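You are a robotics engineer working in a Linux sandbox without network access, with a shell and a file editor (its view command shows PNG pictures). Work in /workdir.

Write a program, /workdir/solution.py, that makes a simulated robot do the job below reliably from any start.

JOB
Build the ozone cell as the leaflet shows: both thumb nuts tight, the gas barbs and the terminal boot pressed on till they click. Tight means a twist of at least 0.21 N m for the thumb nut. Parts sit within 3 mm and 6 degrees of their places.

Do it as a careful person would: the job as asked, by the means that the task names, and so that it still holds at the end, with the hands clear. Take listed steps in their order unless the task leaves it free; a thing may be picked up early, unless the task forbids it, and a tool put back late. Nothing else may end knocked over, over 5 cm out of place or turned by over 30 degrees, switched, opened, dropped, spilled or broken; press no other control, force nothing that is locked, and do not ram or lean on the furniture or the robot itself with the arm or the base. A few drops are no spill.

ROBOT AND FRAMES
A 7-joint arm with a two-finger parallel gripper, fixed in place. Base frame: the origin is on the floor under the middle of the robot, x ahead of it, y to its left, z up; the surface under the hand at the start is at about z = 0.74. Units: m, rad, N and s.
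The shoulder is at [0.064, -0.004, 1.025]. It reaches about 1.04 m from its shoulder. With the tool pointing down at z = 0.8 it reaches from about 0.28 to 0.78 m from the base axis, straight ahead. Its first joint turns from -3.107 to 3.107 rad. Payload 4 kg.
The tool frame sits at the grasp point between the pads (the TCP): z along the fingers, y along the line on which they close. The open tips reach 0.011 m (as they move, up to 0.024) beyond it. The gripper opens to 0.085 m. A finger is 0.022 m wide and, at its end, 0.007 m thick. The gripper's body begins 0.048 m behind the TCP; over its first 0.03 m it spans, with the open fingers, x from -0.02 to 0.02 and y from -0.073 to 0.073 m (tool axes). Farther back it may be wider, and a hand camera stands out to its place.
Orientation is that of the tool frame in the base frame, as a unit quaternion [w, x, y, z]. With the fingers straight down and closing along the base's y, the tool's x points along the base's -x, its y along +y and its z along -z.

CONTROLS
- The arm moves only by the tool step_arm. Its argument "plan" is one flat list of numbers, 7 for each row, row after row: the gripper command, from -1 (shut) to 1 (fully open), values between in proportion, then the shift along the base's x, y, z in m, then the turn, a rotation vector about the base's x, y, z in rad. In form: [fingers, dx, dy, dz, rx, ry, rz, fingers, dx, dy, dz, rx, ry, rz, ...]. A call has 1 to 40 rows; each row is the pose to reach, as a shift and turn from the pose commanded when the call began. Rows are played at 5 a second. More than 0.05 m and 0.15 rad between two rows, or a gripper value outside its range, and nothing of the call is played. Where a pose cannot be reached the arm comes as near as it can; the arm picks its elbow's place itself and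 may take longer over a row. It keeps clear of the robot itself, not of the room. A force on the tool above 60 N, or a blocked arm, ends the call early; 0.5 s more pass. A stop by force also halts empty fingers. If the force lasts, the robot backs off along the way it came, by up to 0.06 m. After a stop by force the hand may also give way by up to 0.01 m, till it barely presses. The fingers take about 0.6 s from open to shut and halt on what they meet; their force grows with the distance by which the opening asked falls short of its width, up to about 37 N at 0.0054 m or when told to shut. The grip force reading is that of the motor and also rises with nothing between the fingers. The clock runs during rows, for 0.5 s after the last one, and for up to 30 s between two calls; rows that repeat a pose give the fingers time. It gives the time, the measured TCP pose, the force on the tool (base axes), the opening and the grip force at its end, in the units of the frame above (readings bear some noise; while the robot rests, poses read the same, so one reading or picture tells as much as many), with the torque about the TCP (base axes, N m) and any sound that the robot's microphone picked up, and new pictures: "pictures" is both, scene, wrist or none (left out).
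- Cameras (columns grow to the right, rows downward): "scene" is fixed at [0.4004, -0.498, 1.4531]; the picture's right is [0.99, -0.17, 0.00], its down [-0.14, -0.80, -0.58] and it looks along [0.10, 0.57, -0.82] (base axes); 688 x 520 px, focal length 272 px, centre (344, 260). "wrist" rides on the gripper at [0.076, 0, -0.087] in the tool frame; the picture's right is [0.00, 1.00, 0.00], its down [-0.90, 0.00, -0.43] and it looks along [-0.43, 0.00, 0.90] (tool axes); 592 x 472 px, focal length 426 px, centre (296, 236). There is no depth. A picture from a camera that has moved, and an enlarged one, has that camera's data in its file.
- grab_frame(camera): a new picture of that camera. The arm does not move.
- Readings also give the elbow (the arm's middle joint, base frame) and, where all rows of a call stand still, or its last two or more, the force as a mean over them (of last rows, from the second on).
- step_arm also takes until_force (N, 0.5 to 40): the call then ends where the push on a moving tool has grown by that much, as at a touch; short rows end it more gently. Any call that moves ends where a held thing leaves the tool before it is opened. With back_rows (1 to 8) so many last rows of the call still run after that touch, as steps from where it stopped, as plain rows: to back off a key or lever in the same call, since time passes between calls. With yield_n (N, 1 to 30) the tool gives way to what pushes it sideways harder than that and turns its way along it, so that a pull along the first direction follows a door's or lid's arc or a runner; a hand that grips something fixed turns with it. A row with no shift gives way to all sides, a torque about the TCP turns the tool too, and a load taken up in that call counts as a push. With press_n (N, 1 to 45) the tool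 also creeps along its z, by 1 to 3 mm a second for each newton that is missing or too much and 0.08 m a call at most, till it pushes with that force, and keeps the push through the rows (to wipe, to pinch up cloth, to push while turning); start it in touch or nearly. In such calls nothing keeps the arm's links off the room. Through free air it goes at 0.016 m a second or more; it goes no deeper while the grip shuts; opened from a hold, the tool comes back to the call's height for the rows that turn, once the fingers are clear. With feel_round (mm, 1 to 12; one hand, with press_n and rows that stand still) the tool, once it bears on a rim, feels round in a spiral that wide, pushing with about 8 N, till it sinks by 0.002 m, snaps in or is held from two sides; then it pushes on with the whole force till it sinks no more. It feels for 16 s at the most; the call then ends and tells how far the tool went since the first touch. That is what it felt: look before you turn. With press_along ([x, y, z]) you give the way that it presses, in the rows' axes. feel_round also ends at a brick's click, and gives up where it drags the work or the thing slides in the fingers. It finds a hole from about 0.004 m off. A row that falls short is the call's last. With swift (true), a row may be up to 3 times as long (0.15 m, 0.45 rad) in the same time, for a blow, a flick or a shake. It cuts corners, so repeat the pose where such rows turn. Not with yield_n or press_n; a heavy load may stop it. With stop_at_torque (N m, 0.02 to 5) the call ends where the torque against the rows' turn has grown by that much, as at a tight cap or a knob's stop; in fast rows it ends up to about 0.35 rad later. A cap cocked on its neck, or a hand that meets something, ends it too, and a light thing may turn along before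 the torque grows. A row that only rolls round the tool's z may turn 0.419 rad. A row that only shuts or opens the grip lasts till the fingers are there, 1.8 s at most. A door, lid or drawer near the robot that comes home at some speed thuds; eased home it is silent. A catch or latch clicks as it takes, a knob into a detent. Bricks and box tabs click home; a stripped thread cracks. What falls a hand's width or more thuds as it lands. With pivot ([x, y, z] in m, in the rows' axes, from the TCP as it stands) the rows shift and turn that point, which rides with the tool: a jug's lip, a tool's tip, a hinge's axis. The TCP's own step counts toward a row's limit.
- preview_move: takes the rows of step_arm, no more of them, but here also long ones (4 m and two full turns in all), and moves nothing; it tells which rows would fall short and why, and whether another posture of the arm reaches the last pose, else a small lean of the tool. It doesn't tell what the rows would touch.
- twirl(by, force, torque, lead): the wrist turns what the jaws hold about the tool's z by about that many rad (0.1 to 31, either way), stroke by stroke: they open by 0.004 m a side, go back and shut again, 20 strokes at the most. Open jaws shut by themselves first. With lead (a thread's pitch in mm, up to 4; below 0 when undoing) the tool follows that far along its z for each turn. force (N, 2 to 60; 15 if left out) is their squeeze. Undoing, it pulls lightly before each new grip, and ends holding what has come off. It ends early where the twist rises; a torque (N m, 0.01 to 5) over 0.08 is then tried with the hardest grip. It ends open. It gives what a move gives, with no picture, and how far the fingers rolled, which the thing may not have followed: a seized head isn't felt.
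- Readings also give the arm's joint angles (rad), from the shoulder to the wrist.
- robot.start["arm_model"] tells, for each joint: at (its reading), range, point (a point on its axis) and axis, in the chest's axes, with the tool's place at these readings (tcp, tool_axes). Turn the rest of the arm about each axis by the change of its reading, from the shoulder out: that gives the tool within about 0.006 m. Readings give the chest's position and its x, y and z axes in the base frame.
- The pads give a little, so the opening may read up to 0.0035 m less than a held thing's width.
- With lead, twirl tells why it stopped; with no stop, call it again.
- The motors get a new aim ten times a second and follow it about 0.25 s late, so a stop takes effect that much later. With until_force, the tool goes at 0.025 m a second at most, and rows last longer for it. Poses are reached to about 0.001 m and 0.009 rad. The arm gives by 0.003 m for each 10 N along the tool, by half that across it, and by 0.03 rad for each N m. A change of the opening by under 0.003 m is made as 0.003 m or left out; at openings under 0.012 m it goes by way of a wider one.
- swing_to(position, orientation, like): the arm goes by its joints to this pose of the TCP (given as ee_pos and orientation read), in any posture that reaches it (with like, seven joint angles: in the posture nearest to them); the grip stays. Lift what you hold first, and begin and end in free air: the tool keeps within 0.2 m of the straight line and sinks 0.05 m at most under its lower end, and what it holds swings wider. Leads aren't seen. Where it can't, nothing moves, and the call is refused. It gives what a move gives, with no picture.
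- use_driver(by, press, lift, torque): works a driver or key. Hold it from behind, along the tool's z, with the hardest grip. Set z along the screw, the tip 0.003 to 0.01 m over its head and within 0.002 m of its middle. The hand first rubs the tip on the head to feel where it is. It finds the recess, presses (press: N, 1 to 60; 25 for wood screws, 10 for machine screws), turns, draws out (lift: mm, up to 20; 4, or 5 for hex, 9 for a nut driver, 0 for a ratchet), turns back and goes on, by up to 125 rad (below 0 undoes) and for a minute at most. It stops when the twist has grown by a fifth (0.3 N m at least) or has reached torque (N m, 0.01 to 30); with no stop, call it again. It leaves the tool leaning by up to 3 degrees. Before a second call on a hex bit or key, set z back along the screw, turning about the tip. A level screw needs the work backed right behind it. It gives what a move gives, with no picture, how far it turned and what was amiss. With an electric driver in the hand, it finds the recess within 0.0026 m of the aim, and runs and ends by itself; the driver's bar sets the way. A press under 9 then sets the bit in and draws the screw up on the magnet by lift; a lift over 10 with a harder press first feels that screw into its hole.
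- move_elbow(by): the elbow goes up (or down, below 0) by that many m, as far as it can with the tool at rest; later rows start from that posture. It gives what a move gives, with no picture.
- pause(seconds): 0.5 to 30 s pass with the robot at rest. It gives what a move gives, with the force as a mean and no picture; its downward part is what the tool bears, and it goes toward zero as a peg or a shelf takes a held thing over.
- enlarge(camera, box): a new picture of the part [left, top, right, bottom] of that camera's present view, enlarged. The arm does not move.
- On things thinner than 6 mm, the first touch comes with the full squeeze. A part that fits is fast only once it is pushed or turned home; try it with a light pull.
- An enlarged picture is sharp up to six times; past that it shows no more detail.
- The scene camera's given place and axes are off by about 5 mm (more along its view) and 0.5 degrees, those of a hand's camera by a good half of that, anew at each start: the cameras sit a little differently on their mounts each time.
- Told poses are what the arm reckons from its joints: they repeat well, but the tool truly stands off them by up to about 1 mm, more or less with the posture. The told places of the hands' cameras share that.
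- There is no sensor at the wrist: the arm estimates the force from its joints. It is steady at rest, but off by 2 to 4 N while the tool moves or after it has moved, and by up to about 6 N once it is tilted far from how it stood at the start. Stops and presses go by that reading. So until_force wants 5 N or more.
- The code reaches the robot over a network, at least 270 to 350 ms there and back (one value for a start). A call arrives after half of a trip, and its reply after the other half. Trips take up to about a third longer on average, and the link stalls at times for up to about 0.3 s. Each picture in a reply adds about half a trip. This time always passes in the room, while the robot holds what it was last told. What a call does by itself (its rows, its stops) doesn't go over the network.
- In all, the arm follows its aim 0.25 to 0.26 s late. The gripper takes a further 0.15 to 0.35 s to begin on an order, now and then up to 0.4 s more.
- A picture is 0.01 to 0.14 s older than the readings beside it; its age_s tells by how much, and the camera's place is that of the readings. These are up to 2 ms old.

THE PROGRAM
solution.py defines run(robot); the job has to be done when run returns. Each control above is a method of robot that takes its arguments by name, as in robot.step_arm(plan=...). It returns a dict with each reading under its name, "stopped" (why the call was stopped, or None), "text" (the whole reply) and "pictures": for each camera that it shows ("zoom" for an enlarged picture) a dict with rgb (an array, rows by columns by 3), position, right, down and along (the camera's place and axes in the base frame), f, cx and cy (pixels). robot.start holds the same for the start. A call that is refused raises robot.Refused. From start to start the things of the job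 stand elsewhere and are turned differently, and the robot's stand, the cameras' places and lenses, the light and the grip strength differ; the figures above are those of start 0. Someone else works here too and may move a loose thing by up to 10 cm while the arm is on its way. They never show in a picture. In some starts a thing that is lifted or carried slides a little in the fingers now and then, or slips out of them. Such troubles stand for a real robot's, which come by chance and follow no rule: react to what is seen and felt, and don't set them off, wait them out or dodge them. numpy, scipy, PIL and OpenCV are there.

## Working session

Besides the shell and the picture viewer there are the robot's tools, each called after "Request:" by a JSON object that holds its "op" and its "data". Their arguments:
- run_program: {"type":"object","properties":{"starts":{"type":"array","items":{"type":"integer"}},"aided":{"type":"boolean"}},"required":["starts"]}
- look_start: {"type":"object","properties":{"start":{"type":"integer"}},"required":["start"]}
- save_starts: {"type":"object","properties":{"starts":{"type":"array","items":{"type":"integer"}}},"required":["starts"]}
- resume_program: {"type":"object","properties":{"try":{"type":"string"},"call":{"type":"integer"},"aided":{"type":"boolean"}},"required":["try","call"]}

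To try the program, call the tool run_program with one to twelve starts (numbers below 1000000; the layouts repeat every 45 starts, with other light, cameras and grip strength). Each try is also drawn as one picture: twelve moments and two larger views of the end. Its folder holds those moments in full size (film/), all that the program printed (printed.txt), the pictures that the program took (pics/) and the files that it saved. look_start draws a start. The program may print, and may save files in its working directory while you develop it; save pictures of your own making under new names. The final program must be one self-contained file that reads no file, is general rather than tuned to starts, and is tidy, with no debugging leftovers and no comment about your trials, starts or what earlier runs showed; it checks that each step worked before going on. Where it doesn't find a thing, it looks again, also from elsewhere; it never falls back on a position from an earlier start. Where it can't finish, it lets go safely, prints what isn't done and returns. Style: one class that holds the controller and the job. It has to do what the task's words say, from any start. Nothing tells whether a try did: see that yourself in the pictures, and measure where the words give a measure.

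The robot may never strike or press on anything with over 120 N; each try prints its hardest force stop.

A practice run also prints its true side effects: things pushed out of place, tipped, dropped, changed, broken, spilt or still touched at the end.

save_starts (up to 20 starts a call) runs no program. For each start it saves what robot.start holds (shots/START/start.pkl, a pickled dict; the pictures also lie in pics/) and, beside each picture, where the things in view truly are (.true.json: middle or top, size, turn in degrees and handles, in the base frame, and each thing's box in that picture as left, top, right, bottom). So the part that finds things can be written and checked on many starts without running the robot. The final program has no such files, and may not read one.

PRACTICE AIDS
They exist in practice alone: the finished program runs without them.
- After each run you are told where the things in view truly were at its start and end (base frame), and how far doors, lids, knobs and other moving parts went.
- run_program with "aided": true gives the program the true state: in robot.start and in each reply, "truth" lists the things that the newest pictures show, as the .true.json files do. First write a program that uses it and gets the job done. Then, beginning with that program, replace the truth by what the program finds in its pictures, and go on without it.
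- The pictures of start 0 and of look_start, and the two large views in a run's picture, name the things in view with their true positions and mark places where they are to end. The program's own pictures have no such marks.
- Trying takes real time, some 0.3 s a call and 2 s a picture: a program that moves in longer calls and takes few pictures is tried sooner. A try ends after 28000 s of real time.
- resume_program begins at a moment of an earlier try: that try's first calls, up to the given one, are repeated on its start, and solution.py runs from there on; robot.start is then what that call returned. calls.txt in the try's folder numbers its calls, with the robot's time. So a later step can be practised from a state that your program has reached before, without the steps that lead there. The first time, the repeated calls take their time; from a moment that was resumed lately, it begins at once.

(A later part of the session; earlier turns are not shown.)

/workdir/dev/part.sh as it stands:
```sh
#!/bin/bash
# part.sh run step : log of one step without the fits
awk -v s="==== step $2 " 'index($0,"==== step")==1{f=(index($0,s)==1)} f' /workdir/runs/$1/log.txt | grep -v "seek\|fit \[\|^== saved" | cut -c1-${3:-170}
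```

Request:
{"op": "run_program", "data": {"starts": [4,5,12,2,6,7,9,10]}}

```text
start 4: the program ran to its end; ended at 1188 s after 472 calls; force stops 0; side effects: none; picture: runs/026_start4/film.png
truly, at the start (base frame, m): cell base middle [0.635, -0.1, 0.819], turned -90.0 degrees; tube seal middle [0.751, -0.024, 0.744], turned -41.0 degrees; tube seal middle [0.745, -0.163, 0.744], turned 13.0 degrees; ceramic tube middle [0.88, -0.272, 0.782], turned 59.0 degrees; cooling disc middle [0.468, 0.025, 0.745], turned 131.0 degrees; cell spacer middle [0.526, -0.068, 0.744], turned -124.0 degrees; cooling disc middle [0.553, 0.235, 0.745], turned 162.0 degrees; cell spacer middle [0.666, 0.042, 0.744], turned -149.0 degrees; cooling disc middle [0.432, 0.182, 0.745], turned 24.0 degrees; cell spacer middle [0.43, -0.224, 0.744], turned 22.0 degrees; cooling disc middle [0.661, 0.124, 0.745], turned 37.0 degrees; cell spacer middle [0.743, 0.098, 0.744], turned -18.0 degrees; cooling disc middle [0.692, 0.307, 0.745], turned -106.0 degrees; cell head middle [0.545, -0.344, 0.75], turned -77.0 degrees; cell fan middle [0.446, -0.41, 0.77], turned -80.0 degrees; thumb nut middle [0.421, -0.061, 0.747], turned -67.0 degrees
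truly, at the end (base frame, m): cell base middle [0.635, -0.1, 0.819], turned -90.0 degrees; cooling disc middle [0.62, -0.101, 0.774], turned 109.0 degrees; cooling disc middle [0.62, -0.101, 0.792], turned 170.0 degrees; cooling disc middle [0.62, -0.101, 0.827], turned 21.0 degrees; cooling disc middle [0.62, -0.101, 0.809], turned 41.0 degrees; cooling disc middle [0.619, -0.101, 0.845], turned -106.0 degrees; cell head middle [0.62, -0.099, 0.872], turned -90.0 degrees; cell fan middle [0.68, -0.101, 0.791], turned -90.0 degrees; thumb nut middle [0.619, -0.168, 0.884], turned -99.0 degrees; gas barb middle [0.62, -0.066, 0.891], turned 149.0 degrees; thumb nut middle [0.62, -0.032, 0.884], turned 36.0 degrees; gas barb middle [0.62, -0.132, 0.891], turned -158.0 degrees; terminal boot middle [0.62, -0.1, 0.892], turned -163.0 degrees
The cell is built: both nuts are tight, and the boot, the barbs and the fan are home.

start 5: the program ran to its end; ended at 1190 s after 492 calls; force stops 0; side effects: none; picture: runs/026_start5/film.png
truly, at the start (base frame, m): cell base middle [0.617, 0.071, 0.819], turned 20.0 degrees; tube seal middle [0.367, 0.269, 0.744], turned -107.0 degrees; tube seal middle [0.373, 0.333, 0.744], turned -112.0 degrees; ceramic tube middle [0.368, -0.144, 0.782], turned -155.0 degrees; cooling disc middle [0.375, 0.466, 0.745], turned 51.0 degrees; cell spacer middle [0.449, 0.057, 0.744], turned 144.0 degrees; cooling disc middle [0.751, 0.413, 0.745], turned -121.0 degrees; cell spacer middle [0.509, 0.348, 0.744], turned -102.0 degrees; cooling disc middle [0.522, 0.253, 0.745], turned -112.0 degrees; cell spacer middle [0.491, 0.487, 0.744], turned 58.0 degrees; cooling disc middle [0.68, 0.619, 0.745],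 turned -88.0 degrees; cell spacer middle [0.462, 0.583, 0.744], turned -113.0 degrees; cooling disc middle [0.686, 0.233, 0.745], turned 100.0 degrees; cell head middle [0.603, -0.376, 0.75], turned -163.0 degrees; cell fan middle [0.423, -0.303, 0.77], turned -106.0 degrees; thumb nut middle [0.457, 0.146, 0.747], turned 157.0 degrees
truly, at the end (base frame, m): cell base middle [0.617, 0.071, 0.819], turned 20.0 degrees; cooling disc middle [0.622, 0.056, 0.827], turned 42.0 degrees; cooling disc middle [0.621, 0.056, 0.809], turned -147.0 degrees; cooling disc middle [0.622, 0.056, 0.792], turned -99.0 degrees; cooling disc middle [0.622, 0.056, 0.845], turned -99.0 degrees; cooling disc middle [0.622, 0.056, 0.774], turned 87.0 degrees; cell head middle [0.621, 0.056, 0.872], turned -161.0 degrees; cell fan middle [0.601, 0.114, 0.791], turned 20.0 degrees; thumb nut middle [0.686, 0.08, 0.884], turned 133.0 degrees; gas barb middle [0.59, 0.045, 0.891], turned 98.0 degrees; thumb nut middle [0.558, 0.034, 0.884], turned -168.0 degrees; gas barb middle [0.652, 0.067, 0.891], turned 109.0 degrees; terminal boot middle [0.622, 0.057, 0.892], turned 124.0 degrees
solution.py:1390: RuntimeWarning: invalid value encountered in arccos
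  if hasattr(x,'effort'): return f'plan({x.effort:.2f}'+(f' rest={x.rest} lean={np.degrees(np.arccos(-x.tool[2,2])):.0f})' if hasattr(x,'tool') else ')')
The cell is built: both nuts are tight, and the boot, the barbs and the fan are home.

start 12: the program ran to its end; ended at 1289 s after 526 calls; force stops 0; side effects: none; picture: runs/026_start12/film.png
truly, at the start (base frame, m): cell base middle [0.581, 0.082, 0.819], turned -90.0 degrees; tube seal middle [0.671, 0.233, 0.744], turned 157.0 degrees; tube seal middle [0.431, 0.236, 0.744], turned 22.0 degrees; ceramic tube middle [0.473, 0.056, 0.782], turned -55.0 degrees; cooling disc middle [0.47, 0.427, 0.745], turned 61.0 degrees; cell spacer middle [0.39, 0.084, 0.744], turned 158.0 degrees; cooling disc middle [0.4, 0.327, 0.745], turned -175.0 degrees; cell spacer middle [0.461, 0.122, 0.744], turned -135.0 degrees; cooling disc middle [0.447, 0.52, 0.745], turned -19.0 degrees; cell spacer middle [0.626, -0.079, 0.744], turned -68.0 degrees; cooling disc middle [0.57, 0.31, 0.745], turned -164.0 degrees; cell spacer middle [0.702, 0.102, 0.744], turned -14.0 degrees; cooling disc middle [0.588, 0.421, 0.745], turned 113.0 degrees; cell head middle [0.485, -0.206, 0.75], turned -81.0 degrees; cell fan middle [0.615, -0.373, 0.77], turned -93.0 degrees; thumb nut middle [0.428, -0.069, 0.747], turned 139.0 degrees
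truly, at the end (base frame, m): cell base middle [0.581, 0.082, 0.819], turned -90.0 degrees; cooling disc middle [0.566, 0.082, 0.809], turned 63.0 degrees; cooling disc middle [0.566, 0.082, 0.774], turned 164.0 degrees; cooling disc middle [0.566, 0.081, 0.845], turned -35.0 degrees; cooling disc middle [0.566, 0.082, 0.827], turned 134.0 degrees; cooling disc middle [0.566, 0.081, 0.792], turned 110.0 degrees; cell head middle [0.566, 0.082, 0.872], turned 90.0 degrees; cell fan middle [0.627, 0.082, 0.791], turned 90.0 degrees; thumb nut middle [0.566, 0.15, 0.884], turned 48.0 degrees; gas barb middle [0.566, 0.115, 0.891], turned 73.0 degrees; thumb nut middle [0.566, 0.014, 0.884], turned -29.0 degrees; gas barb middle [0.566, 0.049, 0.891], turned -97.0 degrees; terminal boot middle [0.566, 0.082, 0.892], turned -133.0 degrees
The cell is built: both nuts are tight, and the boot, the barbs and the fan are home.

start 2: the program ran to its end; ended at 1306 s after 605 calls; force stops 0; side effects: cell nut1 on the floor; picture: runs/026_start2/film.png
truly, at the start (base frame, m): cell base middle [0.453, -0.141, 0.819], turned 178.0 degrees; tube seal middle [0.371, 0.101, 0.744], turned -75.0 degrees; tube seal middle [0.331, -0.004, 0.744], turned 104.0 degrees; ceramic tube middle [0.307, -0.135, 0.782], turned 131.0 degrees; cooling disc middle [0.535, -0.018, 0.745], turned 23.0 degrees; cell spacer middle [0.468, 0.195, 0.744], turned 151.0 degrees; cooling disc middle [0.523, 0.324, 0.745], turned -162.0 degrees; cell spacer middle [0.446, 0.292, 0.744], turned -148.0 degrees; cooling disc middle [0.593, 0.192, 0.745], turned 142.0 degrees; cell spacer middle [0.619, 0.078, 0.744], turned 162.0 degrees; cooling disc middle [0.303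, 0.236, 0.745], turned 140.0 degrees; cell spacer middle [0.625, -0.076, 0.744], turned 108.0 degrees; cooling disc middle [0.423, 0.029, 0.745], turned 66.0 degrees; cell head middle [0.501, -0.314, 0.75], turned -101.0 degrees; cell fan middle [0.45, -0.518, 0.77], turned -120.0 degrees; thumb nut middle [0.321, -0.405, 0.747], turned 82.0 degrees
truly, at the end (base frame, m): cell base middle [0.453, -0.141, 0.819], turned 178.0 degrees; cooling disc middle [0.455, -0.126, 0.792], turned 26.0 degrees; cooling disc middle [0.454, -0.126, 0.827], turned -165.0 degrees; cooling disc middle [0.454, -0.126, 0.809], turned 141.0 degrees; cooling disc middle [0.454, -0.126, 0.845], turned 138.0 degrees; cooling disc middle [0.454, -0.125, 0.774], turned 55.0 degrees; cell head middle [0.455, -0.126, 0.872], turned -3.0 degrees; cell fan middle [0.45, -0.518, 0.77], turned -120.0 degrees; thumb nut middle [0.522, -0.129, 0.884], turned 66.0 degrees; gas barb middle [0.375, -0.397, 0.748], turned -56.0 degrees; thumb nut middle [0.047, -0.295, 0.007], turned -71.0 degrees; gas barb middle [0.371, -0.575, 0.748], turned -110.0 degrees; terminal boot middle [0.699, -0.37, 0.75], turned 126.0 degrees
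The cell is not finished, as the nut could not be taken. Not done: nut, boot, barb, barb, fan.

start 6: the program ran to its end; ended at 1218 s after 467 calls; force stops 0; side effects: none; picture: runs/026_start6/film.png
truly, at the start (base frame, m): cell base middle [0.518, 0.043, 0.819], turned 0.0 degrees; tube seal middle [0.351, 0.19, 0.744], turned -78.0 degrees; tube seal middle [0.53, 0.311, 0.744], turned 124.0 degrees; ceramic tube middle [0.655, -0.019, 0.782], turned 143.0 degrees; cooling disc middle [0.535, 0.417, 0.745], turned 85.0 degrees; cell spacer middle [0.405, 0.317, 0.744], turned -90.0 degrees; cooling disc middle [0.707, 0.514, 0.745], turned -94.0 degrees; cell spacer middle [0.403, 0.255, 0.744], turned 168.0 degrees; cooling disc middle [0.512, 0.635, 0.745], turned 135.0 degrees; cell spacer middle [0.54, 0.21, 0.744], turned -74.0 degrees; cooling disc middle [0.417, 0.486, 0.745], turned -129.0 degrees; cell spacer middle [0.335, 0.542, 0.744], turned -126.0 degrees; cooling disc middle [0.336, 0.357, 0.745], turned 3.0 degrees; cell head middle [0.376, -0.129, 0.75], turned -77.0 degrees; cell fan middle [0.562, -0.317, 0.77], turned -94.0 degrees; thumb nut middle [0.345, 0.057, 0.747], turned 140.0 degrees
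truly, at the end (base frame, m): cell base middle [0.517, 0.043, 0.819], turned 0.0 degrees; cooling disc middle [0.517, 0.029, 0.792], turned 82.0 degrees; cooling disc middle [0.516, 0.028, 0.845], turned 11.0 degrees; cooling disc middle [0.517, 0.028, 0.809], turned 90.0 degrees; cooling disc middle [0.517, 0.028, 0.827], turned -132.0 degrees; cooling disc middle [0.517, 0.029, 0.774], turned -20.0 degrees; cell head middle [0.518, 0.028, 0.872], turned 0.0 degrees; cell fan middle [0.518, 0.088, 0.791], turned 0.0 degrees; thumb nut middle [0.449, 0.028, 0.884], turned 94.0 degrees; gas barb middle [0.551, 0.028, 0.891], turned -90.0 degrees; thumb nut middle [0.585, 0.028, 0.884], turned 95.0 degrees; gas barb middle [0.485, 0.028, 0.891], turned -105.0 degrees; terminal boot middle [0.517, 0.028, 0.892], turned -104.0 degrees
The cell is built: both nuts are tight, and the boot, the barbs and the fan are home.

start 7: the program ran to its end; ended at 1228 s after 498 calls; force stops 0; side effects: none; picture: runs/026_start7/film.png
truly, at the start (base frame, m): cell base middle [0.623, 0.101, 0.819], turned -75.0 degrees; tube seal middle [0.4, 0.165, 0.744], turned 91.0 degrees; tube seal middle [0.761, 0.335, 0.744], turned -17.0 degrees; ceramic tube middle [0.673, -0.04, 0.782], turned 178.0 degrees; cooling disc middle [0.708, 0.543, 0.745], turned -167.0 degrees; cell spacer middle [0.368, -0.013, 0.744], turned 170.0 degrees; cooling disc middle [0.411, 0.338, 0.745], turned 96.0 degrees; cell spacer middle [0.429, 0.236, 0.744], turned 96.0 degrees; cooling disc middle [0.656, 0.278, 0.745], turned -178.0 degrees; cell spacer middle [0.462, 0.064, 0.744], turned 139.0 degrees; cooling disc middle [0.585, 0.367, 0.745], turned 111.0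 degrees; cell spacer middle [0.417, 0.415, 0.744], turned 28.0 degrees; cooling disc middle [0.461, 0.588, 0.745], turned 99.0 degrees; cell head middle [0.534, -0.194, 0.75], turned 87.0 degrees; cell fan middle [0.575, -0.382, 0.77], turned -90.0 degrees; thumb nut middle [0.46, -0.333, 0.747], turned 149.0 degrees
truly, at the end (base frame, m): cell base middle [0.623, 0.101, 0.819], turned -75.0 degrees; cooling disc middle [0.608, 0.097, 0.845], turned 89.0 degrees; cooling disc middle [0.608, 0.098, 0.792], turned 91.0 degrees; cooling disc middle [0.608, 0.097, 0.774], turned 176.0 degrees; cooling disc middle [0.608, 0.098, 0.827], turned 116.0 degrees; cooling disc middle [0.608, 0.097, 0.809], turned 21.0 degrees; cell head middle [0.609, 0.097, 0.872], turned -75.0 degrees; cell fan middle [0.667, 0.112, 0.791], turned -75.0 degrees; thumb nut middle [0.626, 0.031, 0.884], turned 120.0 degrees; gas barb middle [0.6, 0.129, 0.891], turned 166.0 degrees; thumb nut middle [0.591, 0.163, 0.884], turned -129.0 degrees; gas barb middle [0.617, 0.065, 0.891], turned -135.0 degrees; terminal boot middle [0.609, 0.097, 0.892], turned -150.0 degrees
solution.py:1390: RuntimeWarning: invalid value encountered in arccos
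  if hasattr(x,'effort'): return f'plan({x.effort:.2f}'+(f' rest={x.rest} lean={np.degrees(np.arccos(-x.tool[2,2])):.0f})' if hasattr(x,'tool') else ')')
The cell is built: both nuts are tight, and the boot, the barbs and the fan are home.

start 9: the program ran to its end; ended at 1216 s after 479 calls; force stops 0; side effects: none; picture: runs/026_start9/film.png
truly, at the start (base frame, m): cell base middle [0.609, -0.012, 0.819], turned 138.0 degrees; tube seal middle [0.502, 0.172, 0.744], turned 101.0 degrees; tube seal middle [0.445, 0.156, 0.744], turned -158.0 degrees; ceramic tube middle [0.711, -0.158, 0.782], turned 20.0 degrees; cooling disc middle [0.405, 0.268, 0.745], turned 6.0 degrees; cell spacer middle [0.688, 0.258, 0.744], turned -151.0 degrees; cooling disc middle [0.718, 0.163, 0.745], turned 102.0 degrees; cell spacer middle [0.483, 0.354, 0.744], turned -121.0 degrees; cooling disc middle [0.59, 0.277, 0.745], turned -54.0 degrees; cell spacer middle [0.359, 0.181, 0.744], turned -81.0 degrees; cooling disc middle [0.538, 0.457, 0.745], turned -146.0 degrees; cell spacer middle [0.408, 0.014, 0.744], turned -125.0 degrees; cooling disc middle [0.702, 0.386, 0.745], turned -173.0 degrees; cell head middle [0.504, -0.213, 0.75], turned 173.0 degrees; cell fan middle [0.469, -0.399, 0.77], turned -108.0 degrees; thumb nut middle [0.492, -0.288, 0.747], turned -78.0 degrees
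truly, at the end (base frame, m): cell base middle [0.61, -0.011, 0.819], turned 138.0 degrees; cooling disc middle [0.62, 0.0, 0.809], turned -10.0 degrees; cooling disc middle [0.62, -0.001, 0.774], turned 90.0 degrees; cooling disc middle [0.619, -0.001, 0.792], turned -78.0 degrees; cooling disc middle [0.619, 0.0, 0.827], turned -161.0 degrees; cooling disc middle [0.62, 0.0, 0.845], turned 174.0 degrees; cell head middle [0.621, 0.0, 0.872], turned 138.0 degrees; cell fan middle [0.579, -0.045, 0.791], turned 138.0 degrees; thumb nut middle [0.67, -0.046, 0.884], turned -45.0 degrees; gas barb middle [0.645, -0.023, 0.891], turned -117.0 degrees; thumb nut middle [0.57, 0.045, 0.884], turned -90.0 degrees; gas barb middle [0.596, 0.022, 0.891], turned -145.0 degrees; terminal boot middle [0.62, 0.0, 0.892], turned -147.0 degrees
The cell is built: both nuts are tight, and the boot, the barbs and the fan are home.

start 10: the program ran to its end; ended at 1177 s after 471 calls; force stops 0; side effects: none; picture: runs/026_start10/film.png
truly, at the start (base frame, m): cell base middle [0.541, -0.005, 0.819], turned -98.0 degrees; tube seal middle [0.546, 0.136, 0.744], turned 93.0 degrees; tube seal middle [0.386, 0.053, 0.744], turned 114.0 degrees; ceramic tube middle [0.382, -0.051, 0.782], turned 1.0 degrees; cooling disc middle [0.4, 0.308, 0.745], turned 104.0 degrees; cell spacer middle [0.663, 0.087, 0.744], turned -4.0 degrees; cooling disc middle [0.556, 0.222, 0.745], turned 175.0 degrees; cell spacer middle [0.408, 0.428, 0.744], turned -83.0 degrees; cooling disc middle [0.463, 0.194, 0.745], turned 110.0 degrees; cell spacer middle [0.557, 0.364, 0.744], turned 151.0 degrees; cooling disc middle [0.602, 0.471, 0.745], turned 20.0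 degrees; cell spacer middle [0.304, 0.16, 0.744], turned 137.0 degrees; cooling disc middle [0.652, 0.326, 0.745], turned -125.0 degrees; cell head middle [0.385, -0.306, 0.75], turned 168.0 degrees; cell fan middle [0.398, -0.436, 0.77], turned -102.0 degrees; thumb nut middle [0.515, -0.492, 0.747], turned 133.0 degrees
truly, at the end (base frame, m): cell base middle [0.541, -0.006, 0.819], turned -98.0 degrees; cooling disc middle [0.526, -0.004, 0.792], turned 100.0 degrees; cooling disc middle [0.526, -0.005, 0.774], turned 98.0 degrees; cooling disc middle [0.525, -0.003, 0.845], turned 27.0 degrees; cell head middle [0.526, -0.003, 0.872], turned -98.0 degrees; cell fan middle [0.586, -0.012, 0.791], turned -98.0 degrees; thumb nut middle [0.517, -0.071, 0.884], turned 111.0 degrees; gas barb middle [0.522, -0.036, 0.891], turned -98.0 degrees; thumb nut middle [0.536, 0.064, 0.884], turned -174.0 degrees; gas barb middle [0.531, 0.029, 0.891], turned 147.0 degrees; terminal boot middle [0.526, -0.003, 0.892], turned -128.0 degrees
The cell is built: both nuts are tight, and the boot, the barbs and the fan are home.
```

```bash
cd /workdir; cat dev/sum.py | head -40; python3 dev/sum.py 026 | cut -c1-200 | head -70
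```

```text
"sum.py run : one line per step"
import sys,glob,re
for d in sorted(glob.glob(f'/workdir/runs/{sys.argv[1]}*')):
    print('#####',d.split('/')[-1]); out=''
    L=open(d+'/log.txt').readlines()
    for prev,l in zip(['']+L,L):
        if l.startswith('==== step'): print(out); out=l[10:].strip()+':'
        elif m:=re.match(r"      fit \['(\w+)'\] d .* (\S+)$",l): out+=f' {m[1][:2]}{m[2][1:]}' if out else ''
        elif m:=re.match(r"      seek \['(\w+)'\] d (.*) (\S+)$",l): out+=f' S{m[3][1:]}' if prev.startswith('      fit') else ''
        elif m:=re.match(r'plan .*lean=(\d+)',l): lean=('' if 'rest=None' in l else 'P')+m[1]
        elif l.startswith('take'): out+=f' L{lean}'+(' TAKEFAIL' if '-> False' in l else '')
        elif l.startswith('confirm') and '-> None' in l: out+=' UNCONF'
        elif l.startswith('enter') and '-> None' in l: out+=' NOENTER'
        elif l.startswith(('search','find_cell','recover','park')): out+=' '+l.split()[0].upper()
        elif l.startswith('tamp '): x=l.split('-> ')[1].split()[0]; out+=' TAMP='+(x if x=='None' else f'{float(x)*1000:.1f}')
        elif l.startswith('scan'): out+=' scan'+('!' if '-> ()' not in l else '')
        elif l.startswith('rise'): x=l.split('-> ')[1].split()[0]; out+=' rise='+(x if x=='None' else f'{float(x)*1000:.1f}')
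        elif l.startswith('secure') and '-> None' in l: out+=' NOTTHERE'
        elif l.startswith('PRINT'): out+='\n'+l.strip()
        elif 'twirl' in l: out+=' tw'+re.search(r"rolled': (-?\d+)",l)[1]+('!' if 'twist' in l else '')
        elif 'REFUSED' in l: out+=' ref'
        elif "'until_force': 5}" in l or "'until_force': 30}" in l: out+=' .'
        if 'left the tool' in l: out+=' SLIP'
        elif 'stopped' in l and 'FORCE;' not in l and 'twirl' not in l: out+=' STOP['+l.split('stopped')[1][:50].strip()+']'
        if m:=re.search(r"'heard': '([^']*)'",l): out+=f' <{m[1]}>'
        if 'Error' in l and not l.startswith(' '): out+=' '+l.strip()
    print(out)
##### 026_start10

0 seal: L0 se.7 S.74 ba.79 . ba.75 rise=104.0 TAMP=1.2
1 tube: L0 tu.89 S.9 ba.81 . ba.81 rise=0.5
2 disc: L0 di.83 S.84 ba.79 tu.83 . ba.79 rise=0.4
3 spacer: L0 sp.8 S.8 ba.8 tu.91 . ba.78 rise=3.5
4 disc: L0 TAKEFAIL UNCONF L0 di.84 S.85 ba.79 tu.85 . ba.78 rise=0.3
5 spacer: L0 sp.76 S.77 ba.79 tu.91 . ba.79 rise=1.5
6 disc: L0 di.83 S.84 ba.79 tu.81 . ba.79 rise=0.1
7 spacer: L0 sp.81 S.8 ba.79 tu.9 . ba.79 rise=1.6
8 disc: L0 di.83 S.84 ba.79 tu.78 . ba.77 rise=0.2
9 spacer: L0 sp.76 S.78 ba.79 tu.87 . ba.8 rise=1.4
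10 disc: L10 di.86 S.87 ba.78 tu.91 . ba.76 rise=-0.1
11 seal: L0 se.72 S.8 ba.79 . ba.78 rise=12.4 TAMP=1.3
12 head: L0 he.7 S.73 ba.72 . ba.67 S.67 rise=0.4
13 nut: L0 nu.64 S.69 ba.81 . . ba.78 rise=9.8 tw16 tw15 tw5! ba.79 rise=9.3 TAMP=1.0
14 nut: L0 nu.67 S.71 ba.82 . . ba.79 rise=9.6 tw16 tw12 tw8! ba.83 rise=1.9
15 boot: L30 ref ref ref bo.59 S.77 ba.56 S.76 . <snap> ba.56 S.56 rise=-0.0
16 barb: L10 ba.87 S.87 ba.93 he.79 . <snap> ba.91 rise=0.0
17 barb: L10 ba.79 S.84 ba.58 S.71 he.82 . <snap> ba.73 rise=0.5
18 fan: L10 fa.88 S.97 ba.65 S.66 . ba.57 S.57 rise=-0.5
PRINT The cell is built: both nuts are tight, and the boot, the barbs and the fan are home.
##### 026_start12

0 seal: SLIP L0 se.72 S.78 ba.79 . ba.76 rise=108.0 SLIP TAMP=2.1
1 tube: L10 tu.83 S.84 ba.82 . ba.82 rise=3.4
2 disc: L0 di.82 S.84 ba.79 tu.88 . ba.79 rise=0.8
3 spacer: L0 sp.73 S.76 ba.79 tu.9 . ba.79 rise=4.1
4 disc: L0 di.85 S.86 ba.78 tu.81 . ba.78 rise=0.1
5 spacer: L0 sp.73 S.77 ba.78 tu.88 . ba.78 rise=3.3
6 disc: L0 di.84 S.84 ba.78 tu.74 . ba.79 rise=0.1
7 spacer: L0 sp.78 S.77 ba.79 tu.9 . ba.78 rise=2.5
8 disc: L0 SLIP <thud> scan! SEARCH RECOVER L1 di.83 S.84 ba.78 tu.81 . ba.77 rise=0.0
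9 spacer: L0 sp.65 S.73 ba.8 tu.86 . ba.78 rise=1.9
10 disc: UNCONF L0 di.73 S.84 ba.77 tu.86 . ba.78 rise=0.0
11 seal: SLIP L0 se.66 S.78 ba.8 . ba.79 rise=13.3 TAMP=1.2
12 head: SLIP L0 TAKEFAIL L0 he.73 S.74 ba.71 . ba.65 S.66 rise=0.5
13 nut: L0 nu.68 S.73 ba.8 . . ba.77 rise=10.2 tw16 tw15 tw5! ba.78 rise=0.1
14 nut: L0 nu.67 S.72 ba.81 . . ba.77 rise=9.7 tw16 tw15 tw5! ba.8 rise=0.4
15 boot: LP10 PARK L30 ref ref bo.61 S.78 ba.43 S.7 . <snap> ba.56 S.56 rise=0.8
16 barb: L10 ba.88 S.88 ba.33 S.5 he.23 . . . . NOENTER ba.87 S.87 ba.42 S.45 FIND_CELL ba.87 S.88 ba.35 S.77 he.79 . . . . . . <snap> ba.92 rise=0.8
17 barb: L30 ref ba.76 S.82 ba.41 S.73 he.93 . <snap> ba.71 rise=0.1
18 fan: L10 fa.8 S.97 ba.66 S.66 . ba.52 S.53 rise=-0.1
PRINT The cell is built: both nuts are tight, and the boot, the barbs and the fan are home.
##### 026_start2

0 seal: L10 se.54 S.61 ba.74 . ba.71 rise=103.0 TAMP=0.3
1 tube: L10 tu.81 S.89 ba.74 . ba.68 S.68 rise=0.9
2 disc: L0 di.77 S.79 ba.68 S.69 tu.84 . ba.73 rise=-0.4
3 spacer: L0 sp.74 S.77 ba.71 tu.89 . ba.72 rise=3.9
4 disc: SLIP L0 TAKEFAIL L0 di.81 S.81 ba.68 S.69 tu.79 . ba.72 rise=-0.5
5 spacer: L0 sp.74 S.75 ba.69 S.7 tu.92 . ba.72 rise=2.3
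6 disc: L0 di.81 S.81 ba.69 S.69 tu.84 . ba.72 rise=0.2
7 spacer: L0 sp.76 S.76 ba.7 tu.87 . ba.72 rise=3.4
8 disc: L0 di.81 S.81 ba.68 S.69 tu.76 . ba.73 rise=-0.4
9 spacer: L0 sp.79 S.79 ba.69 S.69 tu.84 . ba.72 rise=1.5
10 disc: L0 di.81 S.82 ba.69 S.69 tu.87 . ba.72 rise=-0.6
11 seal: L0 se.68 S.74 ba.7 S.71 . ba.72 rise=15.9 TAMP=0.6
12 head: L0 he.73 S.77 ba.71 . ba.59 S.59 rise=0.1
13 nut: L0 nu.74 S.79 ba.64 S.64 . . ba.65 S.67 rise=8.8 tw16 tw15 tw5! ba.66 S.66 rise=0.4
14 nut: L0 SLIP <thud> SEARCH RECOVER L0 SLIP <thud> <thud> scan scan scan scan scan scan scan scan scan scan scan scan scan scan scan scan scan scan scan scan scan scan scan scan! SEARCH RECOVER UNCO
PRINT The cell is not finished, as the nut could not be taken. Not done: nut, boot, barb, barb, fan.
##### 026_start4

0 seal: L0 se.65 S.71 ba.8 . ba.74 rise=102.0 TAMP=0.2
1 tube: L49 tu.76 S.85 ba.69 S.71 . ba.71 rise=-0.6
2 disc: L0 di.83 S.85 ba.76 tu.86 . ba.79 rise=0.1
3 spacer: L0 sp.68 S.73 ba.78 tu.87 . ba.79 rise=3.6
4 disc: L0 di.84 S.83 ba.77 tu.79 . ba.79 rise=0.1
5 spacer: L0 sp.77 S.76 ba.77 tu.85 . ba.78 rise=1.6
```

```bash
cd /workdir; dev/part.sh 026_start2 14 | cut -c1-210 | head -70
```

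```text
==== step 14 nut
plan (nut/u[ 672. -149.]s1.44 nut) -> plan(0.02 rest=None lean=0) 0.2s
   #326 swing_to   t 773.8 [ 673.1 -150.2  870. ] F [-1.  1.  1.] w 0.0372 0.1   
   #327 grab_frame
observe  -> (nut/u[ 674. -148.]s1.48) 0.5s
confirm (nut/u[ 672. -149.]s1.44) -> nut/u[ 674. -148.]s1.48 0.5s
plan (nut/u[ 674. -148.]s1.48 nut) -> plan(0.14 rest=None lean=0) 0.2s
   #328 swing_to   t 777.6 [ 673.5 -149.8  870.2] F [ 1. -1. -1.] w 0.0372 0.1   
   #329 step_arm 4r  t 779.3 [ 673.7 -149.7  792.5] F [ 1. -2. -0.] w 0.0372 0.0   
   #330 step_arm 1r {'until_force': 8} t 781.0 [ 673.9 -149.8  769.8] F [ 1. -0.  1.] w 0.0372 0.0   
   #331 step_arm 1r  t 782.5 [ 674.  -149.9  770. ] F [ 1. -0.  1.] w 0.03 31.9   
   #332 step_arm 5r  t 784.4 [ 673.7 -150.   870.2] F [ 1. -1. -1.] w 0.03 31.3   
take (nut/u[ 674. -148.]s1.48 T[ 673.6 -148.5  770.2] 0.029) -> True 0.0s
   #333 swing_to   t 786.4 [ 616.  -152.4  906.2] F [ 3. -1.  2.] w 0.0 23.4 the held thing left the tool; the commanded pose is now the measured one {'heard': 'thud'} (a
   #334 step_arm 1r  t 787.9 [ 615.9 -151.2  904.2] F [ 1. -1.  1.] w 0.0368 0.1   
   #335 step_arm 1r  t 789.7 [ 615.9 -151.4  904.1] F [ 2. -1.  1.] w 0.0852 0.0   
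   #336 swing_to   t 792.0 [ 585.4 -142.9 1088.1] F [ 2. -0.  0.] w 0.0852 0.1   
   #337 grab_frame
observe  -> (nut/u[ 641. -196.]s1.81 boot/l[ 698. -368.]s1.70 block/u[ 592. -367.]s1.64) 0.2s
search (nut T[ 615.4 -149.9  904.4]) -> None 0.3s
recover () -> None 0.3s
insert (nut T[ 385.4 -120.8  877.2]) -> None 0.3s
plan (nut/u[ 641. -196.]s1.81 nut) -> plan(0.08 rest=None lean=0) 0.2s
   #338 step_arm 1r  t 794.6 [ 585.1 -142.9 1088.1] F [ 2. -0.  1.] w 0.0372 0.1   
   #339 swing_to   t 797.3 [ 640.7 -197.1  869.4] F [ 2. -1.  2.] w 0.0372 0.0   
   #340 grab_frame
observe  -> (nut/u[ 643. -198.]s1.55) 0.4s
confirm (nut/u[ 641. -196.]s1.81) -> nut/u[ 643. -198.]s1.55 0.4s
plan (nut/u[ 643. -198.]s1.55 nut) -> plan(0.02 rest=None lean=0) 0.2s
   #341 step_arm 4r  t 800.1 [ 643.1 -199.4  791.6] F [-0.  1.  0.] w 0.0372 0.1   
   #342 step_arm 1r {'until_force': 8} t 801.9 [ 642.9 -199.5  770. ] F [ 2. -1.  1.] w 0.0372 0.1   
   #343 step_arm 1r  t 803.5 [ 643.3 -199.5  770.6] F [ 1. -1.  1.] w 0.0288 31.7   
   #344 step_arm 5r  t 805.4 [ 642.8 -199.1  869.8] F [ 2. -1. -1.] w 0.0288 31.6   
take (nut/u[ 643. -198.]s1.55 T[ 642.7 -197.5  770.3] 0.029) -> True 0.0s
   #345 step_arm 3r  t 806.9 [ 643.  -199.5  918.8] F [ 2.  0. -1.] w 0.0288 30.9   
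   #346 swing_to   t 810.8 [ 358.9 -113.8  949.2] F [ 1. -1.  0.] w 0.0 24.8 the held thing left the tool; the commanded pose is now the measured one {'heard': 'thud'} 
   #347 step_arm 1r  t 812.4 [ 359.1 -113.8  949.1] F [ 1. -1. -0.] w 0.0368 0.1  {'heard': 'thud'} 
   #348 step_arm 1r  t 814.0 [ 359.1 -113.8  949.1] F [ 1. -1. -0.] w 0.0852 0.1   
   #349 swing_to   t 816.0 [ 387.1 -124.7 1088.8] F [ 2. -1. -0.] w 0.0852 0.1   
   #350 grab_frame
observe  -> (barb/l[ 375. -393.]s1.39) 0.1s
scan (view nut) -> () 0.5s
   #351 step_arm 1r  t 818.3 [ 422.9 -116.1 1090. ] F [-0. -1.  1.] w 0.0852 0.0   
   #352 grab_frame
observe  -> (block/u[ 591. -368.]s1.58 barb/l[ 375. -393.]s1.35) 0.2s
scan (view nut) -> () 0.6s
   #353 swing_to   t 821.1 [ 403.6  -55.3 1088.6] F [ 4. -4.  1.] w 0.0852 0.1   
   #354 grab_frame
observe  -> () 0.0s
scan (view nut) -> () 0.6s
   #355 step_arm 1r  t 823.4 [ 406.1  -37.6 1088.6] F [ 2. -1.  0.] w 0.0852 0.1   
   #356 grab_frame
observe  -> () 0.0s
scan (view nut) -> () 0.5s
   #357 swing_to   t 826.6 [ 355.2 -186.6 1088.1] F [3. 1. 1.] w 0.0852 0.0   
   #358 grab_frame
observe  -> (barb/l[ 376. -394.]s1.32) 0.2s
scan (view nut) -> () 0.5s
   #359 swing_to   t 829.6 [ 445.8 -214.9 1087.9] F [ 0. -0.  1.] w 0.0852 0.1   
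   #360 grab_frame
observe  -> (block/u[ 591. -368.]s1.54 fan/u[ 449. -515.]s1.44 barb/l[ 377. -393.]s1.35) 0.2s
scan (view nut) -> () 0.5s
   #361 swing_to   t 834.1 [ 541.4  145.5 1168.7] F [ 2. -1. -0.] w 0.0852 0.0   
   #362 swing_to   t 837.0 [ 327.7  466.4 1238.1] F [ 3. -2. -3.] w 0.0852 0.0   
   #363 grab_frame
observe  -> () 0.0s
scan (view nut) -> () 1.4s
   #364 swing_to   t 841.8 [ 470.8  345.5 1238.4] F [ 2.  0. -1.] w 0.0852 0.1   
   #365 grab_frame
observe  -> () 0.1s
```

```bash
cd /workdir; python3 dev/sum.py 026 | cut -c1-200 | tail -n +64 | grep -vE '^[0-9]+ (disc|spacer): L[0-9]+ (di|sp)[^A-Z]*(S[.0-9]+[^A-Z]*)*$'; grep -h "left the tool" runs/02[356]*/log.txt | cut -c1-120
```

```text
0 seal: L0 se.65 S.71 ba.8 . ba.74 rise=102.0 TAMP=0.2
1 tube: L49 tu.76 S.85 ba.69 S.71 . ba.71 rise=-0.6
11 seal: L0 se.67 S.78 ba.8 . ba.76 rise=18.2 TAMP=0.8
12 head: L0 he.71 S.74 ba.71 . ba.64 S.64 rise=0.5
13 nut: L10 nu.7 S.76 ba.79 . . ba.74 rise=8.7 tw15 tw15 tw6! ba.75 rise=-0.1
14 nut: L0 nu.65 S.73 ba.83 . . ba.79 rise=9.5 tw15 tw15 tw6! ba.82 rise=2.5 TAMP=1.2
15 boot: L30 ref bo.28 S.81 ba.43 S.87 . <snap> ba.53 S.54 rise=0.4
16 barb: L10 ba.81 S.83 ba.72 he.79 . . <snap> ba.93 rise=-0.5
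17 barb: L10 ba.82 S.84 ba.4 S.88 he.96 . <snap> ba.91 rise=0.3
18 fan: L10 fa.98 S.98 ba.35 S.65 . ba.55 S.55 rise=-0.4
PRINT The cell is built: both nuts are tight, and the boot, the barbs and the fan are home.
##### 026_start5

0 seal: L0 se.72 S.82 ba.73 . ba.7 rise=111.0 TAMP=1.8
1 tube: L10 tu.86 S.88 ba.75 . ba.73 rise=0.7
11 seal: SLIP L0 se.69 S.72 ba.72 . ba.73 rise=13.4 SLIP TAMP=1.0
12 head: L0 he.76 S.78 ba.79 . ba.65 S.65 rise=0.4
13 nut: L0 nu.65 S.71 ba.8 . . ba.75 rise=5.1 tw16 tw15 tw5! ba.77 rise=1.2
14 nut: L0 nu.66 S.71 ba.72 . . ba.71 rise=9.8 tw15 tw15 tw6! ba.74 rise=-0.3
15 boot: L10 bo.59 S.88 ba.42 S.88 . <snap> ba.44 S.45 rise=0.1
16 barb: L0 ba.8 S.81 ba.84 he.56 . . . . NOENTER ba.7 S.82 ba.87 he.66 . <snap> ba.88 rise=0.4
17 barb: L10 ba.82 S.83 ba.84 he.9 . <snap> ba.88 rise=0.4
18 fan: L10 fa.94 S.97 ba.64 S.66 . ba.47 S.49 rise=-0.5
PRINT The cell is built: both nuts are tight, and the boot, the barbs and the fan are home.
##### 026_start6

0 seal: L0 se.78 S.81 ba.75 . ba.72 rise=107.0 TAMP=1.6
1 tube: L10 tu.85 S.92 ba.74 . ba.75 rise=-0.1
11 seal: L0 se.75 S.8 ba.71 . ba.73 rise=11.9 TAMP=1.1
12 head: L0 he.77 S.78 ba.74 . ba.66 S.67 rise=0.4
13 nut: L0 nu.68 S.77 ba.75 . . ba.71 rise=10.2 tw16 tw12 tw8! ba.75 rise=-0.3
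14 nut: L0 nu.65 S.76 ba.72 . . ba.71 rise=9.7 tw16 tw12 tw8! ba.74 rise=0.6
15 boot: L20 bo.67 S.85 ba.39 S.86 . <snap> ba.47 S.47 rise=0.0
16 barb: L10 ba.82 S.83 ba.87 he.89 . <snap> ba.89 rise=0.4
17 barb: L10 ba.85 S.85 ba.69 S.7 he.87 . <snap> ba.81 rise=0.3
18 fan: L10 fa.87 S.94 ba.39 S.64 . ba.52 S.52 rise=-0.1
PRINT The cell is built: both nuts are tight, and the boot, the barbs and the fan are home.
##### 026_start7

0 seal: SLIP L0 se.58 S.63 ba.81 . ba.76 rise=107.0 TAMP=1.9
1 tube: L10 tu.88 S.92 ba.81 . ba.75 rise=0.2
11 seal: L20 se.81 S.88 ba.81 . ba.8 rise=15.2 TAMP=1.4
12 head: L0 he.72 S.75 ba.72 . ba.65 S.66 rise=0.6
13 nut: L0 nu.67 S.71 ba.82 . . ba.77 rise=9.7 tw15 tw15 tw5! ba.79 rise=1.8
14 nut: L0 nu.64 S.69 ba.82 . . ba.81 rise=9.7 tw15 tw15 tw6! ba.83 rise=-0.3
15 boot: L0 bo.53 S.78 ba.55 S.82 . <snap> ba.47 S.46 rise=0.1
16 barb: LP0 PARK L10 ba.82 S.83 ba.93 he.84 . <snap> ba.92 rise=-0.2
17 barb: L10 ba.86 S.85 ba.85 he.89 . <snap> ba.78 rise=0.2
18 fan: L10 fa.85 S.97 ba.61 S.68 . ba.53 S.53 rise=-0.4
PRINT The cell is built: both nuts are tight, and the boot, the barbs and the fan are home.
##### 026_start9

0 seal: L0 se.64 S.72 ba.72 . ba.65 S.66 rise=105.0 TAMP=1.7
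1 tube: L10 tu.88 S.9 ba.71 . ba.72 rise=3.8
2 disc: L0 TAKEFAIL UNCONF L0 di.76 S.76 ba.69 S.7 tu.89 . ba.68 S.68 rise=-0.6
11 seal: L0 se.7 S.75 ba.72 . ba.69 S.69 rise=17.1 SLIP TAMP=0.9
12 head: L0 he.69 S.72 ba.67 S.68 . ba.58 S.58 rise=0.2
13 nut: L0 nu.68 S.7 ba.66 S.67 . . . ba.64 S.64 rise=9.4 tw15 tw12 tw9! ba.66 S.67 rise=0.9
14 nut: L0 nu.69 S.76 ba.68 S.69 . . ba.67 S.67 rise=7.5 tw16 tw15 tw5! ba.69 S.69 rise=0.6
15 boot: L10 bo.64 S.82 ba.42 S.45 FIND_CELL bo.82 S.83 ba.7 . <snap> ba.37 S.37 rise=0.4
16 barb: L10 ba.82 S.82 ba.76 he.75 . <snap> ba.79 rise=-0.1
17 barb: L20 ba.75 S.76 ba.66 S.67 he.85 . <snap> ba.66 S.66 rise=0.3
18 fan: L10 fa.84 S.95 ba.62 S.62 . ba.44 S.45 rise=-0.3
PRINT The cell is built: both nuts are tight, and the boot, the barbs and the fan are home.
   #28 step_arm 1r  t 70.7 [402.7 140.9 765. ] F [-0.  1. -0.] w 0.0304 5.2 stopped in row 1: the held thing left the to
   #167 step_arm 5r  t 313.8 [485.4 478.7 861.7] F [-2. -0.  1.] w 0.0449 0.0 stopped in row 5: the held thing left the 
   #280 step_arm 5r  t 687.9 [732.6 -32.1 834.1] F [ 1.  1. -2.] w 0.0 29.9 stopped in row 4: the held thing left the to
   #28 step_arm 1r  t 71.6 [397.6 150.  764.3] F [ 1. -0.  1.] w 0.0316 6.0 stopped in row 1: the held thing left the to
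   #88 step_arm 1r  t 173.2 [ 596.5 -103.   793. ] F [-1. -3.  3.] w 0.0204 0.1 stopped in row 1: the held thing left th
   #105 step_arm 1r  t 201.3 [ 597.6 -102.3  792.6] F [-1. -3.  4.] w 0.0292 0.1 stopped in row 1: the held thing left t
   #313 step_arm 5r  t 574.5 [336.  389.7 801.2] F [-0.  0. -2.] w 0.0304 0.0 stopped in row 2: the held thing left the 
   #321 step_arm 5r  t 587.4 [335.8 388.5 864.9] F [ 0. -0. -2.] w 0.0296 0.0 stopped in row 5: the held thing left the 
   #352 step_arm 1r  t 653.7 [304.6 343.3 763.9] F [ 1. -1. -1.] w 0.032 7.5 stopped in row 1: the held thing left the t
   #378 step_arm 1r  t 693.1 [ 608.6 -101.1  884.9] F [ 1. -1. -3.] w 0.0212 0.0 stopped in row 1: the held thing left t
   #54 step_arm 1r  t 123.3 [528.3 -77.1 792.4] F [-2.  3.  4.] w 0.03 0.1 stopped in row 1: the held thing left the too
   #28 step_arm 1r  t 69.7 [671.1 234.  764. ] F [ 1. -1.  1.] w 0.0328 6.2 stopped in row 1: the held thing left the to
   #121 step_arm 1r  t 228.9 [558.4  83.5 802.2] F [ 0. -2.  2.] w 0.0187 0.2 stopped in row 1: the held thing left the 
   #54 step_arm 1r  t 120.1 [645.2 -70.7 900.9] F [-1.  1. -0.] w 0.0195 0.1 stopped in row 1: the held thing left the t
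   #98 step_arm 1r  t 166.8 [615.5  67.4 793.4] F [0. 2. 2.] w 0.0195 0.0 stopped in row 1: the held thing left the tool
   #115 step_arm 1r  t 192.6 [615.5  68.5 793.3] F [1. 1. 1.] w 0.0195 0.0 stopped in row 1: the held thing left the too
   #328 step_arm 5r  t 583.6 [ 503.  -236.9  866.7] F [ 1. -0. -0.] w 0.0184 2.8 stopped in row 5: the held thing left t
   #28 step_arm 1r  t 70.4 [671.5 234.5 764.2] F [ 0. -2.  2.] w 0.0324 6.9 stopped in row 1: the held thing left the to
   #58 step_arm 1r  t 125.8 [556.9  84.2 794.6] F [ 1.  1. -0.] w 0.0158 22.8 stopped in row 1: the held thing left the 
   #192 swing_to   t 364.2 [561.3 269.4 913.6] F [ 1. -3.  1.] w 0.0205 2.5 the held thing left the tool; the commanded 
   #259 step_arm 1r  t 473.6 [431.1 236.2 765.4] F [-0. -2.  1.] w 0.031 4.0 stopped in row 1: the held thing left the t
   #296 step_arm 5r  t 528.1 [ 485.6 -205.6  844.1] F [ 1. -1. -1.] w 0.0 22.4 stopped in row 5: the held thing left the
   #124 step_arm 5r  t 253.6 [535.4 -16.9 851. ] F [ 2.  1. -1.] w 0.0 19.9 stopped in row 5: the held thing left the to
   #333 swing_to   t 786.4 [ 616.  -152.4  906.2] F [ 3. -1.  2.] w 0.0 23.4 the held thing left the tool; the commanded
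   #346 swing_to   t 810.8 [ 358.9 -113.8  949.2] F [ 1. -1.  0.] w 0.0 24.8 the held thing left the tool; the commanded
   #266 step_arm 1r  t 483.7 [373.2 333.4 764.1] F [ 0. -1.  0.] w 0.0317 7.2 stopped in row 1: the held thing left the 
   #292 step_arm 1r  t 520.3 [621.4  56.4 885.2] F [3. 0. 1.] w 0.0184 0.1 stopped in row 1: the held thing left the too
   #28 step_arm 1r  t 73.4 [400.2 165.  764.5] F [ 1.  1. -0.] w 0.0332 0.1 stopped in row 1: the held thing left the to
   #283 step_arm 1r  t 504.9 [619.8  -0.4 885. ] F [0. 2. 1.] w 0.0201 0.0 stopped in row 1: the held thing left the too
```

```bash
cd /workdir
for f in runs/02[356]*/log.txt; do awk -v f=$f '/left the tool/ && (/swing_to/ || /step_arm 5r/){print f; print "   ",substr(p2,1,110); print "   ",substr($0,1,100); n=14; next} n>0 && /^(confirm|scan|observe)/{ if (c++<2) print "      ",substr($0,1,150)} {if(n>0)n--; else c=0} /^confirm/{p2=$0}' $f; done
```

```text
runs/023_start3/log.txt
    confirm (disc/u[485. 478.]s1.55) -> disc/u[485. 479.]s1.79 0.1s
       #167 step_arm 5r  t 313.8 [485.4 478.7 861.7] F [-2. -0.  1.] w 0.0449 0.0 stopped in row 5: the 
       observe  -> (disc/u[484. 480.]s1.76) 0.1s
       confirm (disc/u[485. 479.]s1.79) -> disc/u[484. 480.]s1.76 0.2s
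runs/023_start3/log.txt
    confirm (nut/u[732. -31.]s1.49) -> nut/u[733. -31.]s1.56 0.3s
       #280 step_arm 5r  t 687.9 [732.6 -32.1 834.1] F [ 1.  1. -2.] w 0.0 29.9 stopped in row 4: the he
       observe  -> (nut/u[732. -31.]s1.61) 0.2s
       confirm (nut/u[733. -31.]s1.56) -> nut/u[732. -31.]s1.61 0.3s
runs/025_start0/log.txt
    confirm (seal/u[337. 390.]s1.83) -> seal/u[337. 389.]s1.86 0.1s
       #313 step_arm 5r  t 574.5 [336.  389.7 801.2] F [-0.  0. -2.] w 0.0304 0.0 stopped in row 2: the 
       observe  -> (seal/u[337. 389.]s1.86) 0.1s
       confirm (seal/u[337. 389.]s1.86) -> seal/u[337. 389.]s1.86 0.1s
runs/025_start0/log.txt
    confirm (seal/u[337. 389.]s1.86) -> seal/u[337. 389.]s1.86 0.1s
       #321 step_arm 5r  t 587.4 [335.8 388.5 864.9] F [ 0. -0. -2.] w 0.0296 0.0 stopped in row 5: the 
runs/025_start8/log.txt
    confirm (head/u[ 499. -238.]s1.67) -> head/u[ 500. -237.]s1.39 0.6s
       #328 step_arm 5r  t 583.6 [ 503.  -236.9  866.7] F [ 1. -0. -0.] w 0.0184 2.8 stopped in row 5: t
       observe  -> (head/u[ 507. -218.]s1.68 nut/u[425.   2.]s1.60 block/u[ 660. -282.]s1.53 barb/l[ 732. -264.]s1.37) 0.4s
runs/026_start12/log.txt
    confirm (disc/u[448. 520.]s1.84) -> disc/u[448. 521.]s1.90 0.1s
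       #192 swing_to   t 364.2 [561.3 269.4 913.6] F [ 1. -3.  1.] w 0.0205 2.5 the held thing left the 
       observe  -> (nut/u[431. -68.]s1.73 spacer/u[463. 123.]s1.64 barb/l[496. -78.]s1.52 barb/l[590. -97.]s1.44) 0.4s
runs/026_start12/log.txt
    confirm (head/u[ 487. -205.]s1.77) -> head/u[ 487. -205.]s1.80 0.6s
       #296 step_arm 5r  t 528.1 [ 485.6 -205.6  844.1] F [ 1. -1. -1.] w 0.0 22.4 stopped in row 5: the
       observe  -> (head/u[ 483. -206.]s1.80 nut/u[430. -70.]s1.72 barb/l[496. -80.]s1.60 nut/u[ 390. -251.]s1.60) 0.6s
       confirm (head/u[ 487. -205.]s1.80) -> head/u[ 483. -206.]s1.80 0.7s
runs/026_start2/log.txt
    confirm (disc/u[535. -16.]s1.72) -> disc/u[535. -16.]s1.83 0.7s
       #124 step_arm 5r  t 253.6 [535.4 -16.9 851. ] F [ 2.  1. -1.] w 0.0 19.9 stopped in row 5: the he
       observe  -> (disc/u[535. -18.]s1.85 spacer/u[619.  79.]s1.66) 0.7s
       confirm (disc/u[535. -16.]s1.83) -> disc/u[535. -18.]s1.85 0.7s
runs/026_start2/log.txt
    confirm (nut/u[ 672. -149.]s1.44) -> nut/u[ 674. -148.]s1.48 0.5s
       #333 swing_to   t 786.4 [ 616.  -152.4  906.2] F [ 3. -1.  2.] w 0.0 23.4 the held thing left the
       observe  -> (nut/u[ 641. -196.]s1.81 boot/l[ 698. -368.]s1.70 block/u[ 592. -367.]s1.64) 0.2s
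runs/026_start2/log.txt
    confirm (nut/u[ 641. -196.]s1.81) -> nut/u[ 643. -198.]s1.55 0.4s
       #346 swing_to   t 810.8 [ 358.9 -113.8  949.2] F [ 1. -1.  0.] w 0.0 24.8 the held thing left the
       observe  -> (barb/l[ 375. -393.]s1.39) 0.1s
```

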